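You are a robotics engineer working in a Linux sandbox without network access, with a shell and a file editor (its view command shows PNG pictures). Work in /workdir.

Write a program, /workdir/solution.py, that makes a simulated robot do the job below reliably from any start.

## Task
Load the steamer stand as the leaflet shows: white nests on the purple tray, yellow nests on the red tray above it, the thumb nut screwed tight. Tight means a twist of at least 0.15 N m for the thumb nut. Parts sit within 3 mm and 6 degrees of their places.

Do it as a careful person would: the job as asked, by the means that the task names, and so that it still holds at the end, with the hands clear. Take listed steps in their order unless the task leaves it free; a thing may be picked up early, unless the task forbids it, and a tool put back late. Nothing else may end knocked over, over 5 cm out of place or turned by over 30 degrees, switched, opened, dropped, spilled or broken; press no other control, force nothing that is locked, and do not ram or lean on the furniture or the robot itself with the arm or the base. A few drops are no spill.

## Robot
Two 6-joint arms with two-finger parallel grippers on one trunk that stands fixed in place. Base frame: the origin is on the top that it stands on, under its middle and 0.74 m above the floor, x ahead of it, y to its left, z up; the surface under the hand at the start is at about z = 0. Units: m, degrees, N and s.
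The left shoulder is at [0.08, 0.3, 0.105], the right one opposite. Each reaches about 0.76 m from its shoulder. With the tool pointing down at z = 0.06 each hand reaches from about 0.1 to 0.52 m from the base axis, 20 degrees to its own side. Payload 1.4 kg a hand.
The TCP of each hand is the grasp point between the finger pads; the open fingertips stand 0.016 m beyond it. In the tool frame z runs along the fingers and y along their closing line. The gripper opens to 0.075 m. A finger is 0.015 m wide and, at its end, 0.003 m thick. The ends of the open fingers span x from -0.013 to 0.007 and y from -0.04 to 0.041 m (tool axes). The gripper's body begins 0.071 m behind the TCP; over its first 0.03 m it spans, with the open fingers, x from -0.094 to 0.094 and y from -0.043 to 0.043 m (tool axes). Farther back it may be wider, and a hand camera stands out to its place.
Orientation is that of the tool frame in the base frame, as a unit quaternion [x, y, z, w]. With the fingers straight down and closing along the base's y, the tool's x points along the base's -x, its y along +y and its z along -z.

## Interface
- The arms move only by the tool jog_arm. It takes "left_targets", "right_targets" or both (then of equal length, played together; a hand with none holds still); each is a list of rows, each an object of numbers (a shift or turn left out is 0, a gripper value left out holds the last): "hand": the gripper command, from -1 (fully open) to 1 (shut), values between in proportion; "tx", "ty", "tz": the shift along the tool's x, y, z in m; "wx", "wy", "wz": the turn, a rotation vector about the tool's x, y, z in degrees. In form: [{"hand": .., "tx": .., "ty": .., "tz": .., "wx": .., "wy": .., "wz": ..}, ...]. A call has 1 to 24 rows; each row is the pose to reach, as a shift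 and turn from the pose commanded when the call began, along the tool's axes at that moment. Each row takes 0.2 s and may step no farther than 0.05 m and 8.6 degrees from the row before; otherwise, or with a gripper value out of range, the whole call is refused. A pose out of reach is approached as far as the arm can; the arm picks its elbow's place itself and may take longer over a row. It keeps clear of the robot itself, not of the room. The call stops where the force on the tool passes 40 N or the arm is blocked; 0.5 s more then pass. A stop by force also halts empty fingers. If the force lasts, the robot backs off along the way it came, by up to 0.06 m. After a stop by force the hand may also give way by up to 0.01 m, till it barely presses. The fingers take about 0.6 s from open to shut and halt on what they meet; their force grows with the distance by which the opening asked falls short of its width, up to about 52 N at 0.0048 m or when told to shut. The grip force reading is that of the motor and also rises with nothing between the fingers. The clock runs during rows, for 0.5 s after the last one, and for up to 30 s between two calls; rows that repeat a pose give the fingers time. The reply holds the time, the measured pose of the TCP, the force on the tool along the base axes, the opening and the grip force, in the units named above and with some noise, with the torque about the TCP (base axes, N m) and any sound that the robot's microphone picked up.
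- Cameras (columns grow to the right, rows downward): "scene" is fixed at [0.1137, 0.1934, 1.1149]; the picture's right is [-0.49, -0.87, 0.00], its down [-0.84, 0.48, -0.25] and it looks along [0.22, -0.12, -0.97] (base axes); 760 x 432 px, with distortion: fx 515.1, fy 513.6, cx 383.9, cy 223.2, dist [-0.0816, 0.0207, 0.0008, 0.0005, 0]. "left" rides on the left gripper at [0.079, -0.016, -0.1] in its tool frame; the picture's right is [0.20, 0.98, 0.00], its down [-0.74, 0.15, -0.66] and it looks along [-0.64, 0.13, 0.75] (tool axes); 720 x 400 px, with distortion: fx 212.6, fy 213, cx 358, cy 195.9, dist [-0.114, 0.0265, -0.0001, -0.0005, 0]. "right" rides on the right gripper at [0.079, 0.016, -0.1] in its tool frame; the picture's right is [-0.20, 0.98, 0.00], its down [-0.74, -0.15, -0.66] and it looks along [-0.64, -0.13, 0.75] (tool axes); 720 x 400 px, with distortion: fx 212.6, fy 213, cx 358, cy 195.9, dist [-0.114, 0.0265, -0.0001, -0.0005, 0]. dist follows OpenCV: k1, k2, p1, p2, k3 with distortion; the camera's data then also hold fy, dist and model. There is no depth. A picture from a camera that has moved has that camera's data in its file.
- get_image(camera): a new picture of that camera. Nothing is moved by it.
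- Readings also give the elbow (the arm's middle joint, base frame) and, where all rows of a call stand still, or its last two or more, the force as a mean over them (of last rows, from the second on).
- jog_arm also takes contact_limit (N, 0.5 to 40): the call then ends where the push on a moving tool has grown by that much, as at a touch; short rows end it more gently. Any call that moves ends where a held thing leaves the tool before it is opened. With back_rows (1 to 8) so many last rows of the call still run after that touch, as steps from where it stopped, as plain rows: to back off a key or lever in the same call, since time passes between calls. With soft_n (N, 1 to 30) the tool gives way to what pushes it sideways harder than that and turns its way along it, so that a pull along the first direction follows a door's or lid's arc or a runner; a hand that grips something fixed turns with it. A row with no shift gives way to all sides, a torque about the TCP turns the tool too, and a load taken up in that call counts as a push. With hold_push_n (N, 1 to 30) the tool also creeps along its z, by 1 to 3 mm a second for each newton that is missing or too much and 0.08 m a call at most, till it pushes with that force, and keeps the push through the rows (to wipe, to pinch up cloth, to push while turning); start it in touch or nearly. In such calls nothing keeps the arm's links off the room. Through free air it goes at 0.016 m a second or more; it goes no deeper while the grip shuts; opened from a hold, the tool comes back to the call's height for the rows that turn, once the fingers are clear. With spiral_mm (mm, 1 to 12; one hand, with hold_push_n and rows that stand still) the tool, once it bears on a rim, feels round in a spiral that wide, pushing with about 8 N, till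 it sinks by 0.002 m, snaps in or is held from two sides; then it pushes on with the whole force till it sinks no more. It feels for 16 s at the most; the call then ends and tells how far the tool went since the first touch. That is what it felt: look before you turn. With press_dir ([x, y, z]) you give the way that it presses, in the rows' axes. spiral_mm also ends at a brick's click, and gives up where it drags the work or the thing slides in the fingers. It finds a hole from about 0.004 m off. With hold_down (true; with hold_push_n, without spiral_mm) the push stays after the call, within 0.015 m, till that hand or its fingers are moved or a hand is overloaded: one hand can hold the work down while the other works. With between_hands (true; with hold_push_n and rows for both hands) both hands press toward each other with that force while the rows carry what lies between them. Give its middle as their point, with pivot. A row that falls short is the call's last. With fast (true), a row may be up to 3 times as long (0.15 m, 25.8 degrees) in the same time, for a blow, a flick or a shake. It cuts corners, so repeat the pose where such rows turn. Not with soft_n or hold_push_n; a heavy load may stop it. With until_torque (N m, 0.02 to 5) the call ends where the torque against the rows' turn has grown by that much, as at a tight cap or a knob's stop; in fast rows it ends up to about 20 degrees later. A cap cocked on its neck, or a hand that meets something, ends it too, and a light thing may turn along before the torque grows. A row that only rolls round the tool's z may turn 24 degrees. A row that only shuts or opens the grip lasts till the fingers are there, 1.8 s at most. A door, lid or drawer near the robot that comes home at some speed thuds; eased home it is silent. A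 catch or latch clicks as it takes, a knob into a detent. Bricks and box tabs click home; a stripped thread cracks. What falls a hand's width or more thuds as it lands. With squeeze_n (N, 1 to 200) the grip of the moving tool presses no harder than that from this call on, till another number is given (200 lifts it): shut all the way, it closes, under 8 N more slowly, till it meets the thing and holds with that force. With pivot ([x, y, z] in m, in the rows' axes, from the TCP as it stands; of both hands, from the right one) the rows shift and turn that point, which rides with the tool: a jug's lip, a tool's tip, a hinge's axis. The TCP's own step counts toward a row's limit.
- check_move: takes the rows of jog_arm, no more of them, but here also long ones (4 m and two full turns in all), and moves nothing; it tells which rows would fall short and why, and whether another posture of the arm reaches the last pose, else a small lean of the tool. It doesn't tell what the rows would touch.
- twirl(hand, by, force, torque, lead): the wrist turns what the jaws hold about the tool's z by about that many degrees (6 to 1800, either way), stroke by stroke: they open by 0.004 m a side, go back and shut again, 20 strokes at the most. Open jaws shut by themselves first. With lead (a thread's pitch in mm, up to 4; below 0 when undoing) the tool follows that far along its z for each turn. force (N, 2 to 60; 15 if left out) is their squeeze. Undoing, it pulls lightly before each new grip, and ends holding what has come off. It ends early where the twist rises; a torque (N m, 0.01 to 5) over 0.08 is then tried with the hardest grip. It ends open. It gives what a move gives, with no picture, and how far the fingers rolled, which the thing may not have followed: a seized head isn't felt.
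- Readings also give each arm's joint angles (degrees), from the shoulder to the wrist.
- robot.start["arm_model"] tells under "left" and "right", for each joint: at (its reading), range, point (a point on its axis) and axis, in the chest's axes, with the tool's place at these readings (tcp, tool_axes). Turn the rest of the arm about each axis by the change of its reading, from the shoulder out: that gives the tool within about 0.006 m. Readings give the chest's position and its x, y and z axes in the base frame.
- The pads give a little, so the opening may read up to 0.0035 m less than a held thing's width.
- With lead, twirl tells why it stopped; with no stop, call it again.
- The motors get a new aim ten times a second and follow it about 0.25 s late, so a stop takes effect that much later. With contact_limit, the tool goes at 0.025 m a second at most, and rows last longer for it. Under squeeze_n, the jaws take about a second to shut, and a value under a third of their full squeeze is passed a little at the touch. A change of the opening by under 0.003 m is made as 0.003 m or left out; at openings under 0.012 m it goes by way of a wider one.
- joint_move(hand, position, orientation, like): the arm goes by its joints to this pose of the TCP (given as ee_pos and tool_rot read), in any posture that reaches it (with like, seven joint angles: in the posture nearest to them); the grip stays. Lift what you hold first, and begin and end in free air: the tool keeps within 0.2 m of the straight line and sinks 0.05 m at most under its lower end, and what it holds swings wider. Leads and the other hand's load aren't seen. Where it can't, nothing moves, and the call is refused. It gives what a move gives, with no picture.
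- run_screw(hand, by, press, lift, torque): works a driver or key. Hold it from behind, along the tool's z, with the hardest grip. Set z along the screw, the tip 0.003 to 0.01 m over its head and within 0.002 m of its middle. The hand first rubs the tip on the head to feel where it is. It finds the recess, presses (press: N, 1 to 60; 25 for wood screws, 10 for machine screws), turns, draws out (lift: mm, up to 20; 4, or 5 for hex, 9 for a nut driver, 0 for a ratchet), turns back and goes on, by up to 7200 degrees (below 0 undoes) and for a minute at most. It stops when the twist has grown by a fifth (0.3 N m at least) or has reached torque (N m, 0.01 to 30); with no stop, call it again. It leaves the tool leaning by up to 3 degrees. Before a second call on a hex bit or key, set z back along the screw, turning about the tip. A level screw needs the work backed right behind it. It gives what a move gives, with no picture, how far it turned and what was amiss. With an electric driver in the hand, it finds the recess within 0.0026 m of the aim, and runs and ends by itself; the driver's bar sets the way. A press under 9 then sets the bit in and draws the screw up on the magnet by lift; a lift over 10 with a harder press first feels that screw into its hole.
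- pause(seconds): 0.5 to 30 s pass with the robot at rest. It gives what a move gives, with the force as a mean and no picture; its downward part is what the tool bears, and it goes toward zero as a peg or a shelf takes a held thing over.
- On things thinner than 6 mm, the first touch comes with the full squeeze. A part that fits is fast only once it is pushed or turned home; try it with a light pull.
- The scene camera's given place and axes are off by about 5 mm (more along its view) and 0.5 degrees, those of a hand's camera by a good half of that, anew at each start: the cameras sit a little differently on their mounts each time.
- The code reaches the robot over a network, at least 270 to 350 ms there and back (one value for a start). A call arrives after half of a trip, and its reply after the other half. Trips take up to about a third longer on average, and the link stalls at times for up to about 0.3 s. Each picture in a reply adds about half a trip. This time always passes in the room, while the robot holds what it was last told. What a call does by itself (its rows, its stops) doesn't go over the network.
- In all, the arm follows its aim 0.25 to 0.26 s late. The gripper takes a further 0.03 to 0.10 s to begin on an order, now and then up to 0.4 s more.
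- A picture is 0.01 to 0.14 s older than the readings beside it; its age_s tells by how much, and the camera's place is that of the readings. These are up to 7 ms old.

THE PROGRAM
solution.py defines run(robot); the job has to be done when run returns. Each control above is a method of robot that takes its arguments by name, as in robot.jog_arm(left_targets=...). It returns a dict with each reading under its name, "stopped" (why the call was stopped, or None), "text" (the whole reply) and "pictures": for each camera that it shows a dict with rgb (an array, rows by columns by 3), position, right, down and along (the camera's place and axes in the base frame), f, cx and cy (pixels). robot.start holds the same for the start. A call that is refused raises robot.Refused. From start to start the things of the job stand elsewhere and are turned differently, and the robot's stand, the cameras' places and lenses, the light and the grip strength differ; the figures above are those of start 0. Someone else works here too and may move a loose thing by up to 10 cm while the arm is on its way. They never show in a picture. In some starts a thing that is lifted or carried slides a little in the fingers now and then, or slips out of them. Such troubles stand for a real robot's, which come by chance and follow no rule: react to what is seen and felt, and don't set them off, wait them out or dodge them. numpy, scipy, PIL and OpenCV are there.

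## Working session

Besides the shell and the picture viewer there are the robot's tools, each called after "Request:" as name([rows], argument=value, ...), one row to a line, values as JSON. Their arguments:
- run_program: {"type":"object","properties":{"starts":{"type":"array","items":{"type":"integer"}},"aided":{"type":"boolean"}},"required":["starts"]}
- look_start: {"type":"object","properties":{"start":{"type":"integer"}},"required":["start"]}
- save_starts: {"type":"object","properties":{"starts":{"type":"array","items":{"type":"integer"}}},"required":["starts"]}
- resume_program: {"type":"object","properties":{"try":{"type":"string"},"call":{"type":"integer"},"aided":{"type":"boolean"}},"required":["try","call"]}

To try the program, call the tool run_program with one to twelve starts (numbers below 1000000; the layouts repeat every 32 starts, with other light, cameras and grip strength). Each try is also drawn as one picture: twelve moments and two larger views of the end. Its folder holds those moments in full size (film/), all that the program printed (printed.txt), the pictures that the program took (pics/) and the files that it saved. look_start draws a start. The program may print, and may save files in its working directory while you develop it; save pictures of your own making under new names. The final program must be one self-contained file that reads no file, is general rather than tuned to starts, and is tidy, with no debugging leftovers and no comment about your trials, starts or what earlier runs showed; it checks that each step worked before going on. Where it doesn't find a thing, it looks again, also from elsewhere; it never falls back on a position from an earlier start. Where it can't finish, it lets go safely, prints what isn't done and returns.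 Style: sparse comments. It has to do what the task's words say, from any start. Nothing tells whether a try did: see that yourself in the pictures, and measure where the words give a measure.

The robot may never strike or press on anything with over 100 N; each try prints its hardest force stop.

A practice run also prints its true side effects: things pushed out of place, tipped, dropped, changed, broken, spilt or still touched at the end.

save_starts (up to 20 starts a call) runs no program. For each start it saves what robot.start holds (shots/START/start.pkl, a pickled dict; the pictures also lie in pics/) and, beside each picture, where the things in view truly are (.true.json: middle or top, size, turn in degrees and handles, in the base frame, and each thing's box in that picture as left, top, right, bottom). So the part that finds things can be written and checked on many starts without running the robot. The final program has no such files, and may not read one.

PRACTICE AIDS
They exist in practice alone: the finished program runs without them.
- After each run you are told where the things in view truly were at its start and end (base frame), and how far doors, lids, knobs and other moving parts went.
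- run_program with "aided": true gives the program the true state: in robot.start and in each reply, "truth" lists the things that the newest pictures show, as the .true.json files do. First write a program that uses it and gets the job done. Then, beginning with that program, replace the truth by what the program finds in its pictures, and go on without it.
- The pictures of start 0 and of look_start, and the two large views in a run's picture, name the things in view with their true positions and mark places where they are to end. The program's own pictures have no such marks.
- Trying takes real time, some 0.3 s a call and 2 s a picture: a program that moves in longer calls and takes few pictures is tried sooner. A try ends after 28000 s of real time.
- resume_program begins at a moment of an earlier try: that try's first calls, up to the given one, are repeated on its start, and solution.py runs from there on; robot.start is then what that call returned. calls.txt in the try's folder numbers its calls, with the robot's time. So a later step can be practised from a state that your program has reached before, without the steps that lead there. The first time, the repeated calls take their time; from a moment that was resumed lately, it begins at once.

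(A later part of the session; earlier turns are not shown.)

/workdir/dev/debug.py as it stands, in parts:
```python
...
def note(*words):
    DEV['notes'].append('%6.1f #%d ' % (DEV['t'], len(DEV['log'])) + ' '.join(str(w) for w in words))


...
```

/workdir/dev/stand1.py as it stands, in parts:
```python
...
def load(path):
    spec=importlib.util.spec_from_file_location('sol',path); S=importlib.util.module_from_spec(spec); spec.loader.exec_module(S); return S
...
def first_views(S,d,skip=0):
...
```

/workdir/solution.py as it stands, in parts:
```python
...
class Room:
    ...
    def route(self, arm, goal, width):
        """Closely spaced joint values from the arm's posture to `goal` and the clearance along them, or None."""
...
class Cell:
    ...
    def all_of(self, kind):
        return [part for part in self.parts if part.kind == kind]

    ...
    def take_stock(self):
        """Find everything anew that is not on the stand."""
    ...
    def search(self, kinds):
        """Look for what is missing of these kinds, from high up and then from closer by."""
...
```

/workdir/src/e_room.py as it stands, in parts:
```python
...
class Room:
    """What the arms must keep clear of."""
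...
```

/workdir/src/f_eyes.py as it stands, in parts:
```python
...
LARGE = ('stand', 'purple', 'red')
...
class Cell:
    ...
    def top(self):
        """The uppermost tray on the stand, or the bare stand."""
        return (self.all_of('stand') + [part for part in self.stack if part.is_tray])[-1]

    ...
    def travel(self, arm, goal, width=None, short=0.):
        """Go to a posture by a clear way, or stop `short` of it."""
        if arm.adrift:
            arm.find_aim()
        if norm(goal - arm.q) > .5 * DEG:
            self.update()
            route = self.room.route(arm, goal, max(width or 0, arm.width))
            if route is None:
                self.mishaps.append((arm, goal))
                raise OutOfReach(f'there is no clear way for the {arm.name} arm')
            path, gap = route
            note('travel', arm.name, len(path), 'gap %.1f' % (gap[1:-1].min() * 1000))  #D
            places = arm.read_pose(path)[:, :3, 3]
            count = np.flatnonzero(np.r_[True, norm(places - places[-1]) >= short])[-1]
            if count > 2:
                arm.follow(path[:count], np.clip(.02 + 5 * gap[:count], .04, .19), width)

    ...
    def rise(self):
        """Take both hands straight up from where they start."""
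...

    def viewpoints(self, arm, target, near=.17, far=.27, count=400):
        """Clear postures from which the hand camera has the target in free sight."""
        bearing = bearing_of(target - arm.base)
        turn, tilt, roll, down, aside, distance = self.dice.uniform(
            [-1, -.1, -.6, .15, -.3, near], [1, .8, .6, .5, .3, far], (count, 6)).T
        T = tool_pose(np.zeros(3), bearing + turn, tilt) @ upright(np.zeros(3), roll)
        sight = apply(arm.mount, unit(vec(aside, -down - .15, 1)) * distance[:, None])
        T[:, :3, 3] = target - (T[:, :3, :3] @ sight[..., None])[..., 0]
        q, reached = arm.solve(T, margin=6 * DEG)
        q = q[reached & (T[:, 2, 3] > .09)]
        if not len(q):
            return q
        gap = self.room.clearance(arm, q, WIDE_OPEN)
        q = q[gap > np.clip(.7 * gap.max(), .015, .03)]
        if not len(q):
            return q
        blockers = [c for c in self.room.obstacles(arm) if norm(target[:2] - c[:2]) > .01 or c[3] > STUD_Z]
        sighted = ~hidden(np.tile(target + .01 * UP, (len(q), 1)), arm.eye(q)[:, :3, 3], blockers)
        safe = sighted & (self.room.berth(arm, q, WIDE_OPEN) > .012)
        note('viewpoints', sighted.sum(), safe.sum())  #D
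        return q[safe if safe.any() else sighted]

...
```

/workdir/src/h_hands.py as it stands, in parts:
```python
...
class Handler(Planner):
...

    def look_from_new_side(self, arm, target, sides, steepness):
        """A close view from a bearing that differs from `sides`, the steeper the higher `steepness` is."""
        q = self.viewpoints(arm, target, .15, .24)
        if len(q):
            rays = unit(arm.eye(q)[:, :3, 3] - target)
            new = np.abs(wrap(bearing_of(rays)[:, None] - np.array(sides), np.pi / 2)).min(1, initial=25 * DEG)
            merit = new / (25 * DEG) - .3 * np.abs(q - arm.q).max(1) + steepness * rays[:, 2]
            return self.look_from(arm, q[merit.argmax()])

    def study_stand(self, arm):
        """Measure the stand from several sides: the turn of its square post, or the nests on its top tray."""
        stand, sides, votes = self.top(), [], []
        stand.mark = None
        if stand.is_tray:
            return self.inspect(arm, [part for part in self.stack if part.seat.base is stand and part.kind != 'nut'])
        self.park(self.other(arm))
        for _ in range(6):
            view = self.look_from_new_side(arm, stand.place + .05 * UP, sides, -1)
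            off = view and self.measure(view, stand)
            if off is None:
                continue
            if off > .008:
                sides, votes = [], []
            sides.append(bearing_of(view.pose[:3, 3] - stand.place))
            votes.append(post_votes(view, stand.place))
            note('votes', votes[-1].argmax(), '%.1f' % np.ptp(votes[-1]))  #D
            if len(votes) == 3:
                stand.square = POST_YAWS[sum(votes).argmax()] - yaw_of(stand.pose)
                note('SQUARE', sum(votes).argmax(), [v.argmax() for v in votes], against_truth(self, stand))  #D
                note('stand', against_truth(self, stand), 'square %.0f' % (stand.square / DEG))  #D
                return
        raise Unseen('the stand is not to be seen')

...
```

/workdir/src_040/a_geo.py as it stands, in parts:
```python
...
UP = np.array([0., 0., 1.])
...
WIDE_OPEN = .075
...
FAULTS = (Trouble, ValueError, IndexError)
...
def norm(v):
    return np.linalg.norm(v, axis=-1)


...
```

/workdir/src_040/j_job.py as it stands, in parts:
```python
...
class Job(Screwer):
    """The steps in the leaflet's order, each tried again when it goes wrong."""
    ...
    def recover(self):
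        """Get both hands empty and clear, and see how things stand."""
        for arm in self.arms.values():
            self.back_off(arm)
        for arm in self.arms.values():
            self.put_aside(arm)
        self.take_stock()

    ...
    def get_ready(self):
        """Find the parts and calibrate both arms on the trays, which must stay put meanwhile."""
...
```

```bash
cd /workdir && python - <<'E'
def rep(p,a,b):
    s=open(p).read(); assert s.count(a)==1,(p,a,s.count(a)); open(p,'w').write(s.replace(a,b))
rep('src/h_hands.py','''    def look_from_new_side(self, arm, target, sides, steepness):
        """A close view from a bearing that differs from `sides`, the steeper the higher `steepness` is."""
        q = self.viewpoints(arm, target, .15, .24)
''','''    def look_from_new_side(self, arm, target, sides, steepness, near=.15, far=.24):
        """A close view from a bearing that differs from `sides`, the steeper the higher `steepness` is."""
        q = self.viewpoints(arm, target, near, far)
''')
rep('src/h_hands.py','''stand.place + .05 * UP, sides, -1)''','''stand.place + .05 * UP, sides, -1, .21, .3)''')
E
cat > dev/x17.py <<'E'
_side = Job.look_from_new_side


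def studies(self):
    self.rise()
    for _ in range(3):
        try:
            self.get_ready()
            break
        except FAULTS as t:
            print(t)
            self.recover()
    arms = sorted(self.arms.values(), key=lambda arm: norm(self.top().place - arm.base))
    arms = arms[:1] if norm(self.top().place - arms[1].base) > .48 else arms
    berth = self.room.berth
    for k in range(8):
        old = k >= 6
        Job.look_from_new_side = (lambda s, a, t, si, st, *r: _side(s, a, t, si, st)) if old else _side
        self.room.berth = (lambda a, q, w: np.ones(len(q))) if old else berth
        note('MODE', 'old' if old else 'new')
        try:
            self.study_stand(arms[k % len(arms)])
        except FAULTS as t:
            print(t)
    self.checked = True


Job.work = studies
E
python dev/build.py dev/x17.py && echo ok
```

```text
ok
```

Request:
run_program(starts=[500,476,482,469,465], aided=true)

```text
start 500: the program ran to its end; ended at 590 s after 238 calls; force stops 0; side effects: none; picture: runs/047_start500/film.png
truly, at the start (base frame, m): steamer stand middle [0.326, 0.059, 0.074], turned -85.0 degrees; purple lined steaming tray middle [0.25, 0.375, 0.025], turned 89.0 degrees; white noodle nest middle [0.51, 0.111, 0.009], turned -146.0 degrees; white noodle nest middle [0.409, 0.218, 0.009], turned 8.0 degrees; white noodle nest middle [0.481, 0.323, 0.009], turned 142.0 degrees; white noodle nest middle [0.636, 0.414, 0.009], turned 84.0 degrees; red lined steaming tray middle [0.267, -0.23, 0.025], turned 159.0 degrees; yellow noodle nest middle [0.485, 0.025, 0.009], turned 92.0 degrees; yellow noodle nest middle [0.51, -0.063, 0.009], turned 127.0 degrees; yellow noodle nest middle [0.467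, -0.217, 0.009], turned 151.0 degrees; yellow noodle nest middle [0.645, -0.282, 0.009], turned 9.0 degrees; thumb nut middle [0.151, 0.058, 0.012], turned 177.0 degrees; plunger cap middle [0.375, 0.51, 0.011], turned 90.0 degrees; stiff dough ball middle [0.265, 0.545, 0.023], turned 90.0 degrees; plunger peg middle [0.375, 0.585, 0.053], turned 90.0 degrees; steamer leaflet middle [0.671, 0.09, 0.133], turned -91.0 degrees
truly, at the end (base frame, m): steamer stand middle [0.326, 0.059, 0.074], turned -85.0 degrees; purple lined steaming tray middle [0.25, 0.375, 0.025], turned 89.0 degrees; white noodle nest middle [0.51, 0.111, 0.009], turned -146.0 degrees; white noodle nest middle [0.409, 0.218, 0.009], turned 8.0 degrees; white noodle nest middle [0.481, 0.323, 0.009], turned 142.0 degrees; white noodle nest middle [0.636, 0.414, 0.009], turned 84.0 degrees; red lined steaming tray middle [0.267, -0.23, 0.025], turned 159.0 degrees; yellow noodle nest middle [0.485, 0.025, 0.009], turned 92.0 degrees; yellow noodle nest middle [0.51, -0.063, 0.009], turned 127.0 degrees; yellow noodle nest middle [0.467, -0.217, 0.009], turned 151.0 degrees; yellow noodle nest middle [0.645, -0.282, 0.009], turned 9.0 degrees; thumb nut middle [0.151, 0.058, 0.012], turned 177.0 degrees; stiff dough ball middle [0.265, 0.545, 0.023], turned 90.0 degrees; stiff dough ball middle [0.265, 0.605, 0.023], turned 90.0 degrees; stiff dough ball middle [0.265, 0.665, 0.023], turned 90.0 degrees; steamer leaflet middle [0.671, 0.09, 0.133], turned -91.0 degrees
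The stand is loaded and the thumb nut is tight.

start 476: the program ran to its end; ended at 445 s after 209 calls; force stops 0; side effects: none; picture: runs/047_start476/film.png
truly, at the start (base frame, m): steamer stand middle [0.335, -0.247, 0.074], turned -102.0 degrees; purple lined steaming tray middle [0.324, 0.061, 0.025], turned -6.0 degrees; white noodle nest middle [0.474, -0.186, 0.009], turned 91.0 degrees; white noodle nest middle [0.499, -0.071, 0.009], turned 143.0 degrees; white noodle nest middle [0.571, 0.047, 0.009], turned 102.0 degrees; white noodle nest middle [0.568, 0.141, 0.009], turned -8.0 degrees; red lined steaming tray middle [0.228, -0.531, 0.025], turned -50.0 degrees; yellow noodle nest middle [0.512, -0.335, 0.009], turned 152.0 degrees; yellow noodle nest middle [0.431, -0.599, 0.009], turned -157.0 degrees; yellow noodle nest middle [0.424, -0.483, 0.009], turned 61.0 degrees; yellow noodle nest middle [0.578, -0.523, 0.009], turned 164.0 degrees; thumb nut middle [0.176, -0.299, 0.012], turned 61.0 degrees; plunger peg middle [0.375, 0.285, 0.053], turned 90.0 degrees; plunger cap middle [0.375, 0.21, 0.011], turned 90.0 degrees; knurled collar middle [0.375, 0.375, 0.007], turned 90.0 degrees; pale plunger bar middle [0.485, 0.34, 0.008], turned -91.0 degrees
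truly, at the end (base frame, m): steamer stand middle [0.335, -0.247, 0.074], turned -102.0 degrees; purple lined steaming tray middle [0.324, 0.061, 0.025], turned -6.0 degrees; white noodle nest middle [0.474, -0.186, 0.009], turned 91.0 degrees; white noodle nest middle [0.499, -0.071, 0.009], turned 143.0 degrees; white noodle nest middle [0.571, 0.047, 0.009], turned 102.0 degrees; white noodle nest middle [0.568, 0.141, 0.009], turned -8.0 degrees; red lined steaming tray middle [0.228, -0.531, 0.025], turned -50.0 degrees; yellow noodle nest middle [0.512, -0.335, 0.009], turned 152.0 degrees; yellow noodle nest middle [0.431, -0.599, 0.009], turned -157.0 degrees; yellow noodle nest middle [0.424, -0.483, 0.009], turned 61.0 degrees; yellow noodle nest middle [0.578, -0.523, 0.009], turned 164.0 degrees; thumb nut middle [0.176, -0.299, 0.012], turned 61.0 degrees; six-sided die ring middle [0.27, 0.67, 0.018], turned -90.0 degrees; stiff dough ball middle [0.265, 0.365, 0.023], turned 90.0 degrees; steamer leaflet middle [0.676, -0.243, 0.133], turned -91.0 degrees; stiff dough ball middle [0.265, 0.305, 0.023], turned 90.0 degrees
The stand is loaded and the thumb nut is tight.

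start 482: the program ran to its end; ended at 574 s after 241 calls; force stops 0; side effects: none; picture: runs/047_start482/film.png
truly, at the start (base frame, m): steamer stand middle [0.179, -0.017, 0.074], turned -54.0 degrees; purple lined steaming tray middle [0.336, 0.234, 0.025], turned 1.0 degrees; white noodle nest middle [0.499, -0.033, 0.009], turned 83.0 degrees; white noodle nest middle [0.352, 0.03, 0.009], turned -54.0 degrees; white noodle nest middle [0.638, 0.26, 0.009], turned 45.0 degrees; white noodle nest middle [0.49, 0.075, 0.009], turned 114.0 degrees; red lined steaming tray middle [0.236, -0.343, 0.025], turned -173.0 degrees; yellow noodle nest middle [0.457, -0.207, 0.009], turned -28.0 degrees; yellow noodle nest middle [0.41, -0.117, 0.009], turned 8.0 degrees; yellow noodle nest middle [0.49, -0.311, 0.009], turned -166.0 degrees; yellow noodle nest middle [0.426, -0.501, 0.009], turned 138.0 degrees; thumb nut middle [0.215, -0.187, 0.012], turned -77.0 degrees; plunger cap middle [0.375, 0.41, 0.011], turned 90.0 degrees; plunger peg middle [0.375, 0.485, 0.053], turned 90.0 degrees; stiff dough ball middle [0.265, 0.445, 0.023], turned 90.0 degrees; stiff dough ball middle [0.265, 0.505, 0.023], turned 90.0 degrees
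truly, at the end (base frame, m): steamer stand middle [0.179, -0.017, 0.074], turned -54.0 degrees; purple lined steaming tray middle [0.336, 0.234, 0.025], turned 1.0 degrees; white noodle nest middle [0.499, -0.033, 0.009], turned 83.0 degrees; white noodle nest middle [0.352, 0.03, 0.009], turned -54.0 degrees; white noodle nest middle [0.638, 0.26, 0.009], turned 45.0 degrees; white noodle nest middle [0.49, 0.075, 0.009], turned 114.0 degrees; red lined steaming tray middle [0.236, -0.343, 0.025], turned -173.0 degrees; yellow noodle nest middle [0.457, -0.207, 0.009], turned -28.0 degrees; yellow noodle nest middle [0.41, -0.117, 0.009], turned 8.0 degrees; yellow noodle nest middle [0.49, -0.311, 0.009], turned -166.0 degrees; yellow noodle nest middle [0.426, -0.501, 0.009], turned 138.0 degrees; thumb nut middle [0.215, -0.187, 0.012], turned -77.0 degrees; stiff dough ball middle [0.265, 0.445, 0.023], turned 90.0 degrees; plunger cap middle [0.375, 0.41, 0.011], turned 90.0 degrees
The stand is loaded and the thumb nut is tight.

start 469: the program ran to its end; ended at 452 s after 216 calls; force stops 0; side effects: none; picture: runs/047_start469/film.png
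truly, at the start (base frame, m): steamer stand middle [0.21, -0.198, 0.074], turned 84.0 degrees; purple lined steaming tray middle [0.201, 0.067, 0.025], turned -121.0 degrees; white noodle nest middle [0.377, -0.152, 0.009], turned -21.0 degrees; white noodle nest middle [0.455, -0.037, 0.009], turned -23.0 degrees; white noodle nest middle [0.415, 0.047, 0.009], turned 170.0 degrees; white noodle nest middle [0.427, 0.175, 0.009], turned 131.0 degrees; red lined steaming tray middle [0.181, -0.496, 0.025], turned 164.0 degrees; yellow noodle nest middle [0.469, -0.176, 0.009], turned 168.0 degrees; yellow noodle nest middle [0.414, -0.401, 0.009], turned -7.0 degrees; yellow noodle nest middle [0.414, -0.261, 0.009], turned 175.0 degrees; thumb nut middle [0.322, -0.326, 0.012], turned -20.0 degrees; plunger peg middle [0.325, 0.335, 0.053], turned 90.0 degrees; plunger cap middle [0.325, 0.26, 0.011], turned 90.0 degrees; pale plunger bar middle [0.435, 0.39, 0.008], turned -91.0 degrees; knurled collar middle [0.325, 0.425, 0.007], turned 90.0 degrees; stiff dough ball middle [0.215, 0.295, 0.023], turned 90.0 degrees
truly, at the end (base frame, m): steamer stand middle [0.21, -0.198, 0.074], turned 84.0 degrees; purple lined steaming tray middle [0.201, 0.067, 0.025], turned -121.0 degrees; white noodle nest middle [0.377, -0.152, 0.009], turned -21.0 degrees; white noodle nest middle [0.455, -0.037, 0.009], turned -23.0 degrees; white noodle nest middle [0.415, 0.047, 0.009], turned 170.0 degrees; white noodle nest middle [0.427, 0.175, 0.009], turned 131.0 degrees; red lined steaming tray middle [0.181, -0.496, 0.025], turned 164.0 degrees; yellow noodle nest middle [0.469, -0.176, 0.009], turned 168.0 degrees; yellow noodle nest middle [0.414, -0.401, 0.009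], turned -7.0 degrees; yellow noodle nest middle [0.414, -0.261, 0.009], turned 175.0 degrees; yellow noodle nest middle [0.597, -0.466, 0.009], turned 54.0 degrees; thumb nut middle [0.322, -0.326, 0.012], turned -20.0 degrees; stiff dough ball middle [0.215, 0.415, 0.023], turned 90.0 degrees; six-sided die ring middle [0.22, 0.72, 0.018], turned -90.0 degrees; stiff dough ball middle [0.215, 0.355, 0.023], turned 90.0 degrees; stiff dough ball middle [0.215, 0.295, 0.023], turned 90.0 degrees
The stand is loaded and the thumb nut is tight.

start 465: the program ran to its end; ended at 449 s after 215 calls; force stops 0; side effects: none; picture: runs/047_start465/film.png
truly, at the start (base frame, m): steamer stand middle [0.273, 0.214, 0.074], turned -120.0 degrees; purple lined steaming tray middle [0.162, 0.472, 0.025], turned -86.0 degrees; white noodle nest middle [0.378, 0.507, 0.009], turned -109.0 degrees; white noodle nest middle [0.456, 0.381, 0.009], turned -57.0 degrees; white noodle nest middle [0.317, 0.387, 0.009], turned 168.0 degrees; white noodle nest middle [0.492, 0.538, 0.009], turned 4.0 degrees; red lined steaming tray middle [0.213, -0.039, 0.025], turned 98.0 degrees; yellow noodle nest middle [0.473, 0.267, 0.009], turned 83.0 degrees; yellow noodle nest middle [0.468, 0.165, 0.009], turned 118.0 degrees; yellow noodle nest middle [0.559, -0.099, 0.009], turned -46.0 degrees; yellow noodle nest middle [0.43, -0.076, 0.009], turned -149.0 degrees; thumb nut middle [0.101, 0.122, 0.012], turned 140.0 degrees; steamer leaflet middle [0.628, 0.247, 0.133], turned -91.0 degrees; plunger cap middle [0.325, 0.66, 0.011], turned 90.0 degrees
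truly, at the end (base frame, m): steamer stand middle [0.273, 0.214, 0.074], turned -120.0 degrees; purple lined steaming tray middle [0.162, 0.472, 0.025], turned -86.0 degrees; white noodle nest middle [0.378, 0.507, 0.009], turned -109.0 degrees; white noodle nest middle [0.456, 0.381, 0.009], turned -57.0 degrees; white noodle nest middle [0.317, 0.387, 0.009], turned 168.0 degrees; white noodle nest middle [0.492, 0.538, 0.009], turned 4.0 degrees; red lined steaming tray middle [0.213, -0.039, 0.025], turned 98.0 degrees; yellow noodle nest middle [0.473, 0.267, 0.009], turned 83.0 degrees; yellow noodle nest middle [0.468, 0.165, 0.009], turned 118.0 degrees; yellow noodle nest middle [0.559, -0.099, 0.009], turned -46.0 degrees; yellow noodle nest middle [0.43, -0.076, 0.009], turned -149.0 degrees; steamer leaflet middle [0.628, 0.247, 0.133], turned -91.0 degrees
The stand is loaded and the thumb nut is tight.
```

```bash
cd /workdir && cp dev/solution_043.py solution.py && python - <<'E'
import re
for k,y in ((500,-85),(476,-102),(482,-54),(469,84),(465,-120)):
    out={'new':[],'old':[]}; vp=[]; mode=None
    for l in open(f'runs/047_start{k}/notes.txt'):
        if 'MODE' in l: mode=l.split()[-1]
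        if 'viewpoints' in l and mode=='new': vp.append(int(l.split()[-1]))
        if 'SQUARE' in l: out[mode].append((int(re.search(r'SQUARE (\d+)',l).group(1))-y+45)%90-45)
        if 'misses' in l: m=max(map(float,re.search(r'\[(.*)\]',l).group(1).split()))
    print(k,out,'safe views',min(vp),sorted(vp)[len(vp)//2],'calib max miss',m)
E
grep -n "def seat_tray" -A62 src/h_hands.py | sed -n 19,62p | cut -d- -f2- | grep -v "#D$"
```

```text
500 {'new': [-1, -1, 1, -1, 2, 4], 'old': [-3, 2]} safe views 49 75 calib max miss 1.1
476 {'new': [1, 4, 0, 0, 0, 0], 'old': [2, 3]} safe views 68 86 calib max miss 1.5
482 {'new': [0, -2, 1, -1, 5, -1], 'old': [2, -7]} safe views 34 53 calib max miss 2.2
469 {'new': [2, 3, 2, 1, 5, 2], 'old': [2, 4]} safe views 4 9 calib max miss 2.6
465 {'new': [-2, 3, 5, 4, -1, -3], 'old': [-2, 1]} safe views 35 62 calib max miss 2.0
            sinks_to(POST_Z - .018, yaw)
            return turned()

        self.travel(arm, self.posture(arm, goal(STUD_Z + .012)))
        mark = seat.base.mark
        if (self.watch(self.other(arm), seat.base) or 0) > .015:
            raise Moved('the stand has moved')
        seat.base.mark = mark
        for aside in 1.5 * SEARCH[:5]:
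            self.check_hold(arm, self.look(arm))
            arm.hover(goal(STUD_Z - .001, 0, aside), .009)
            if self.start_on_stud(arm, goal(STUD_Z - .001, 0, aside)):
                break
        else:
            raise Trouble(f'the {NAMES[tray.kind]} does not go over the stud')
        for yaw in np.array([0, 4, -4, 9, -9, 15, -15, 22, -22]) * DEG:
            if sinks_to(POST_Z - .012, yaw) or tray.place[2] < POST_Z - .004:
                break
            if norm((tray.place - seat.pose[:3, 3])[:2]) > .0015:
                arm.glide(goal(POST_Z + .009, yaw))
                self.check_hold(arm, self.look(arm))
                arm.settle(goal(POST_Z + .009, yaw), tray.held[:3, 3], (.0007, .003, 2 * DEG), tries=4)
        else:
            raise Trouble(f'the {NAMES[tray.kind]} does not go onto the post')
        yaw = middle_of_play(turn_to, turned())
        for height in np.linspace(POST_Z - .018, seat.height, 3)[1:]:
            if not any(sinks_to(height - .001, yaw + wiggle * DEG) for wiggle in (0, 3, -3, 0)):
                raise Trouble(f'the {NAMES[tray.kind]} sticks on the post')
        self.let_go(arm, STUD_Z - seat.height - .02)
        seat.offset, tray.seat, seat.base.mark = seat.offset @ turn @ upright(np.zeros(3), yaw), seat, None
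        self.stack.append(tray)
        tray.pose, tray.centred = seat.pose, yaw_of(seat.pose)
        self.confirm(arm, tray, .02)

    def square_up(self, tray):
        """Turn a loaded tray back to the middle of its play on the post, if a hand can get at its hub."""
        grips = grip_pose(tray.kind, TURNS, TILTS[:, None])
        swept = tray.pose @ upright(np.zeros(3), np.array([-10, 10])[:, None, None] * DEG) @ grips
        costs = {arm: self.rate(arm, swept, HOVER, HUB_OPENING, [tray] + self.under(tray.pose)).max(0)
                 for arm in self.arms.values()}
        arm = min(costs, key=lambda arm: costs[arm].min())
        if not np.isfinite(costs[arm].min()):
            return
```

```bash
cd /workdir && python dev/build.py final && cp solution.py dev/solution_048.py && cat > dev/stand4.py <<'E'
import sys; sys.path.insert(0,'dev')
from stand1 import *
S=load('dev/solution_048.py'); np.set_printoptions(precision=0,suppress=True,linewidth=170)
for d in sys.argv[1:]:
    job,views=first_views(S,d); job.look_round=lambda:views; job.take_stock(); st=job.top(); res={'old':[],'new':[]}; rng=np.random.default_rng(1)
    B=job.room.berth
    for arm in job.arms.values():
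        home=arm.q
        pools=[q for q in (job.viewpoints(arm,p.place) for p in job.all_of('purple')+job.all_of('red')) if len(q)]+[job.viewpoints(arm,st.place+.05*S.UP,.21,.3)]
        pools=[p for p in pools if len(p)]
        for k in range(10):
            a,b=[p[rng.integers(len(p))] for p in (pools[rng.integers(len(pools))],pools[rng.integers(len(pools))])]
            arm.q=a
            for mode in res:
                job.room.berth=B if mode=='new' else (lambda a,q,w:np.ones(len(q)))
                r=job.room.route(arm,b,S.WIDE_OPEN); res[mode].append(np.nan if r is None else 1000*B(arm,r[0],S.WIDE_OPEN).min())
            job.room.berth=B
        arm.q=home
    print(d); [print('  ',m,np.sort(v)[:10]) for m,v in res.items()]
E
python dev/stand4.py runs/043_start500 runs/041_start482 runs/040_start469 runs/040_start465
cat > dev/x18.py <<'E'
_run = run


def run(robot):
    import pickle
    first = pickle.load(open('/workdir/shots/500/start.pkl', 'rb'))
    robot.start = {**first, **{k: v for k, v in robot.start.items() if k != 'pictures'}}
    _run(robot)
E
grep -n "robot.start" src/*.py dev/debug.py | cut -c1-170; cat dev/build.py
```

```text
runs/043_start500
   old [-21.  -9.  -9.  -8.  -7.  -4.  -1.  -0.  -0.   7.]
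   new [-3. -3. -0.  0.  0.  0.  0.  1. 20. 23.]
runs/041_start482
   old [-16.  -1.  13.  13.  13.  15.  15.  16.  22.  23.]
   new [13. 15. 15. 22. 23. 25. 25. 25. 26. 27.]
runs/040_start469
   old [-14. -12. -10.   0.   7.   8.   8.   8.  12.  21.]
   new [19. 19. 20. 20. 20. 21. 21. 21. 21. 21.]
runs/040_start465
   old [-8. -4.  8. 13. 13. 13. 14. 15. 16. 17.]
   new [13. 14. 14. 15. 16. 17. 23. 25. 26. 26.]
src/b_arm.py:32:        start, model = robot.start, robot.start['arm_model'][name]
dev/debug.py:29:        self.inner, self.start, self.Refused = robot, robot.start, robot.Refused
dev/debug.py:103:        pickle.dump((robot.start, DEV['log']), open('log.pkl', 'wb'))
import glob,sys,re
src=''.join(open(f).read() for f in sorted(glob.glob('/workdir/src/[a-y]_*.py')))
if sys.argv[1]=='final':
    src=''.join(l for l in src.splitlines(True) if not l.rstrip().endswith('#D'))
else:
    src+=open('/workdir/dev/debug.py').read()
    if sys.argv[1]!='dev': src+='\n\n'+open(sys.argv[1]).read()
    src+='\n\nrun = spied(run)\n'
open('/workdir/solution.py','w').write(src); compile(src,'solution.py','exec')
```

```bash
cd /workdir && grep -n "count=\|viewpoints(.*, *[0-9][0-9][0-9]" src/*.py | cut -c1-150; python - <<'E'
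def rep(p,a,b):
    s=open(p).read(); assert s.count(a)==1,(p,a,s.count(a)); open(p,'w').write(s.replace(a,b))
rep('src/f_eyes.py','''    def viewpoints(self, arm, target, near=.17, far=.27, count=400):
        """Clear postures from which the hand camera has the target in free sight."""''','''    def viewpoints(self, arm, target, near=.17, far=.27, needed=False):
        """Clear postures from which the hand camera has the target in free sight; near the post only if `needed`."""''')
rep('src/f_eyes.py','(count, 6)).T','(400, 6)).T')
rep('src/f_eyes.py','return q[safe if safe.any() else sighted]','return q[sighted if needed and not safe.any() else safe]')
rep('src/h_hands.py','q = self.viewpoints(arm, target, near, far)','q = self.viewpoints(arm, target, near, far, needed=True)')
rep('src/f_eyes.py',"""'gap %.1f' % (gap[1:-1].min() * 1000))  #D""","""'gap %.1f' % (gap[1:-1].min() * 1000), 'berth %.0f' % (1000 * self.room.berth(arm, path, WIDE_OPEN).min()))  #D""")
E
python dev/stand4.py >/dev/null; python dev/build.py dev/x18.py && sed -n 22,40p dev/debug.py && sed -n 92,108p dev/debug.py; grep -n "def examine" -A14 src/*.py | cut -d- -f3- | grep -v "#D$"
```

```text
src/b_arm.py:225:    def line(self, goal, count=None):
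src/c_see.py:64:def outline(radius, low, high, foot=None, count=90):
src/c_see.py:86:    stem = free(outline(STEM_R, 0, STEM_H, count=45)(eye), (0, 0, .0175, .006, .0228))
src/f_eyes.py:264:    def viewpoints(self, arm, target, near=.17, far=.27, count=400):
        return ''
    h = SHAPES[part.kind][-1][1] / 2
    return 'TRUE %s err %s yaw %.0f/%.0f tilt %s' % (t['centre'], (apply(part.pose, h * UP) - t['centre']) * 1000, t['yaw'], yaw_of(part.pose) / DEG, t.get('tilt'))


class Spy:
    def __init__(self, robot):
        self.inner, self.start, self.Refused = robot, robot.start, robot.Refused

    def __getattr__(self, name):
        if name.startswith('__') or name == 'inner':

        def call(**k):
            r = getattr(self.inner, name)(**k)
            DEV['t'] = r.get('t', DEV['t'])
            if r.get('truth'):
                DEV['truth']['now'] = r['truth']
            slim = dict(r)
def spied(body):
    def run(robot):
        spy = Spy(robot)
        try:
            body(spy)
        except BaseException:
            note(traceback.format_exc())
            print(traceback.format_exc()[-200:])
        open('notes.txt', 'w').write('\n'.join(DEV['notes']) + '\n')
        pickle.dump(DEV['moves'], open('moves.pkl', 'wb'))
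        pickle.dump(DEV.get('exams', []), open('exams.pkl', 'wb'))
        pickle.dump((robot.start, DEV['log']), open('log.pkl', 'wb'))
    return run
src/h_hands.py:196:    def examine(self, part):
        """Look at a fallen nest or nut from several sides, to see whether it has tipped over."""
        arm, views = min(self.arms.values(), key=lambda arm: norm(part.place - arm.base)), []
        self.park(self.other(arm))
        for steepness in (-1, 8, -1):
            sides = [bearing_of(view.pose[:3, 3] - part.place) for view in views]
            views += filter(None, [self.look_from_new_side(arm, part.place + .01 * UP, sides, steepness)])
        if views:
            share, lean, pose = attitude(views, part.kind, part.place * [1, 1, 0], self.covers(part))
            if share > .6:
                part.pose, part.lean, part.stray, part.mark = pose, lean, False, None

    def seat_nest(self, arm, seat):
```

Request:
resume_program(try="043_start500", call=83, aided=true)

```text
start 500: the program ran to its end; ended at 1827 s after 756 calls; force stops 1, the hardest at 40 N; side effects: none; picture: runs/048_start500/film.png
truly, at the start (base frame, m): steamer stand middle [0.326, 0.059, 0.074], turned -85.0 degrees; purple lined steaming tray middle [0.25, 0.375, 0.025], turned 89.0 degrees; white noodle nest middle [0.51, 0.111, 0.009], turned -146.0 degrees; white noodle nest middle [0.409, 0.218, 0.009], turned 8.0 degrees; white noodle nest middle [0.481, 0.323, 0.009], turned 142.0 degrees; white noodle nest middle [0.636, 0.414, 0.009], turned 84.0 degrees; red lined steaming tray middle [0.267, -0.23, 0.025], turned 159.0 degrees; yellow noodle nest middle [0.485, 0.025, 0.009], turned 92.0 degrees; yellow noodle nest middle [0.51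, -0.063, 0.009], turned 127.0 degrees; yellow noodle nest middle [0.467, -0.217, 0.009], turned 151.0 degrees; yellow noodle nest middle [0.645, -0.282, 0.009], turned 9.0 degrees; thumb nut middle [0.151, 0.058, 0.012], turned 177.0 degrees; plunger cap middle [0.375, 0.51, 0.011], turned 90.0 degrees; stiff dough ball middle [0.265, 0.545, 0.023], turned 90.0 degrees; plunger peg middle [0.375, 0.585, 0.053], turned 90.0 degrees; steamer leaflet middle [0.671, 0.09, 0.133], turned -91.0 degrees
truly, at the end (base frame, m): purple lined steaming tray middle [0.33, 0.294, 0.057], turned 29.0 degrees; red lined steaming tray middle [0.33, 0.294, 0.107], turned -151.0 degrees; yellow noodle nest middle [0.28, 0.266, 0.097], turned 105.0 degrees; yellow noodle nest middle [0.302, 0.344, 0.097], turned 104.0 degrees; yellow noodle nest middle [0.381, 0.322, 0.097], turned -116.0 degrees; yellow noodle nest middle [0.359, 0.243, 0.097], turned 67.0 degrees; thumb nut middle [0.33, 0.294, 0.144], turned -138.0 degrees; stiff dough ball middle [0.265, 0.545, 0.023], turned 90.0 degrees; stiff dough ball middle [0.265, 0.605, 0.023], turned 90.0 degrees; stiff dough ball middle [0.265, 0.665, 0.023], turned 90.0 degrees; plunger peg middle [0.375, 0.585, 0.053], turned 90.0 degrees; plunger cap middle [0.375, 0.51, 0.011], turned 90.0 degrees
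the purple tray is not seen in the hand
The stand is loaded and the thumb nut is tight.
```

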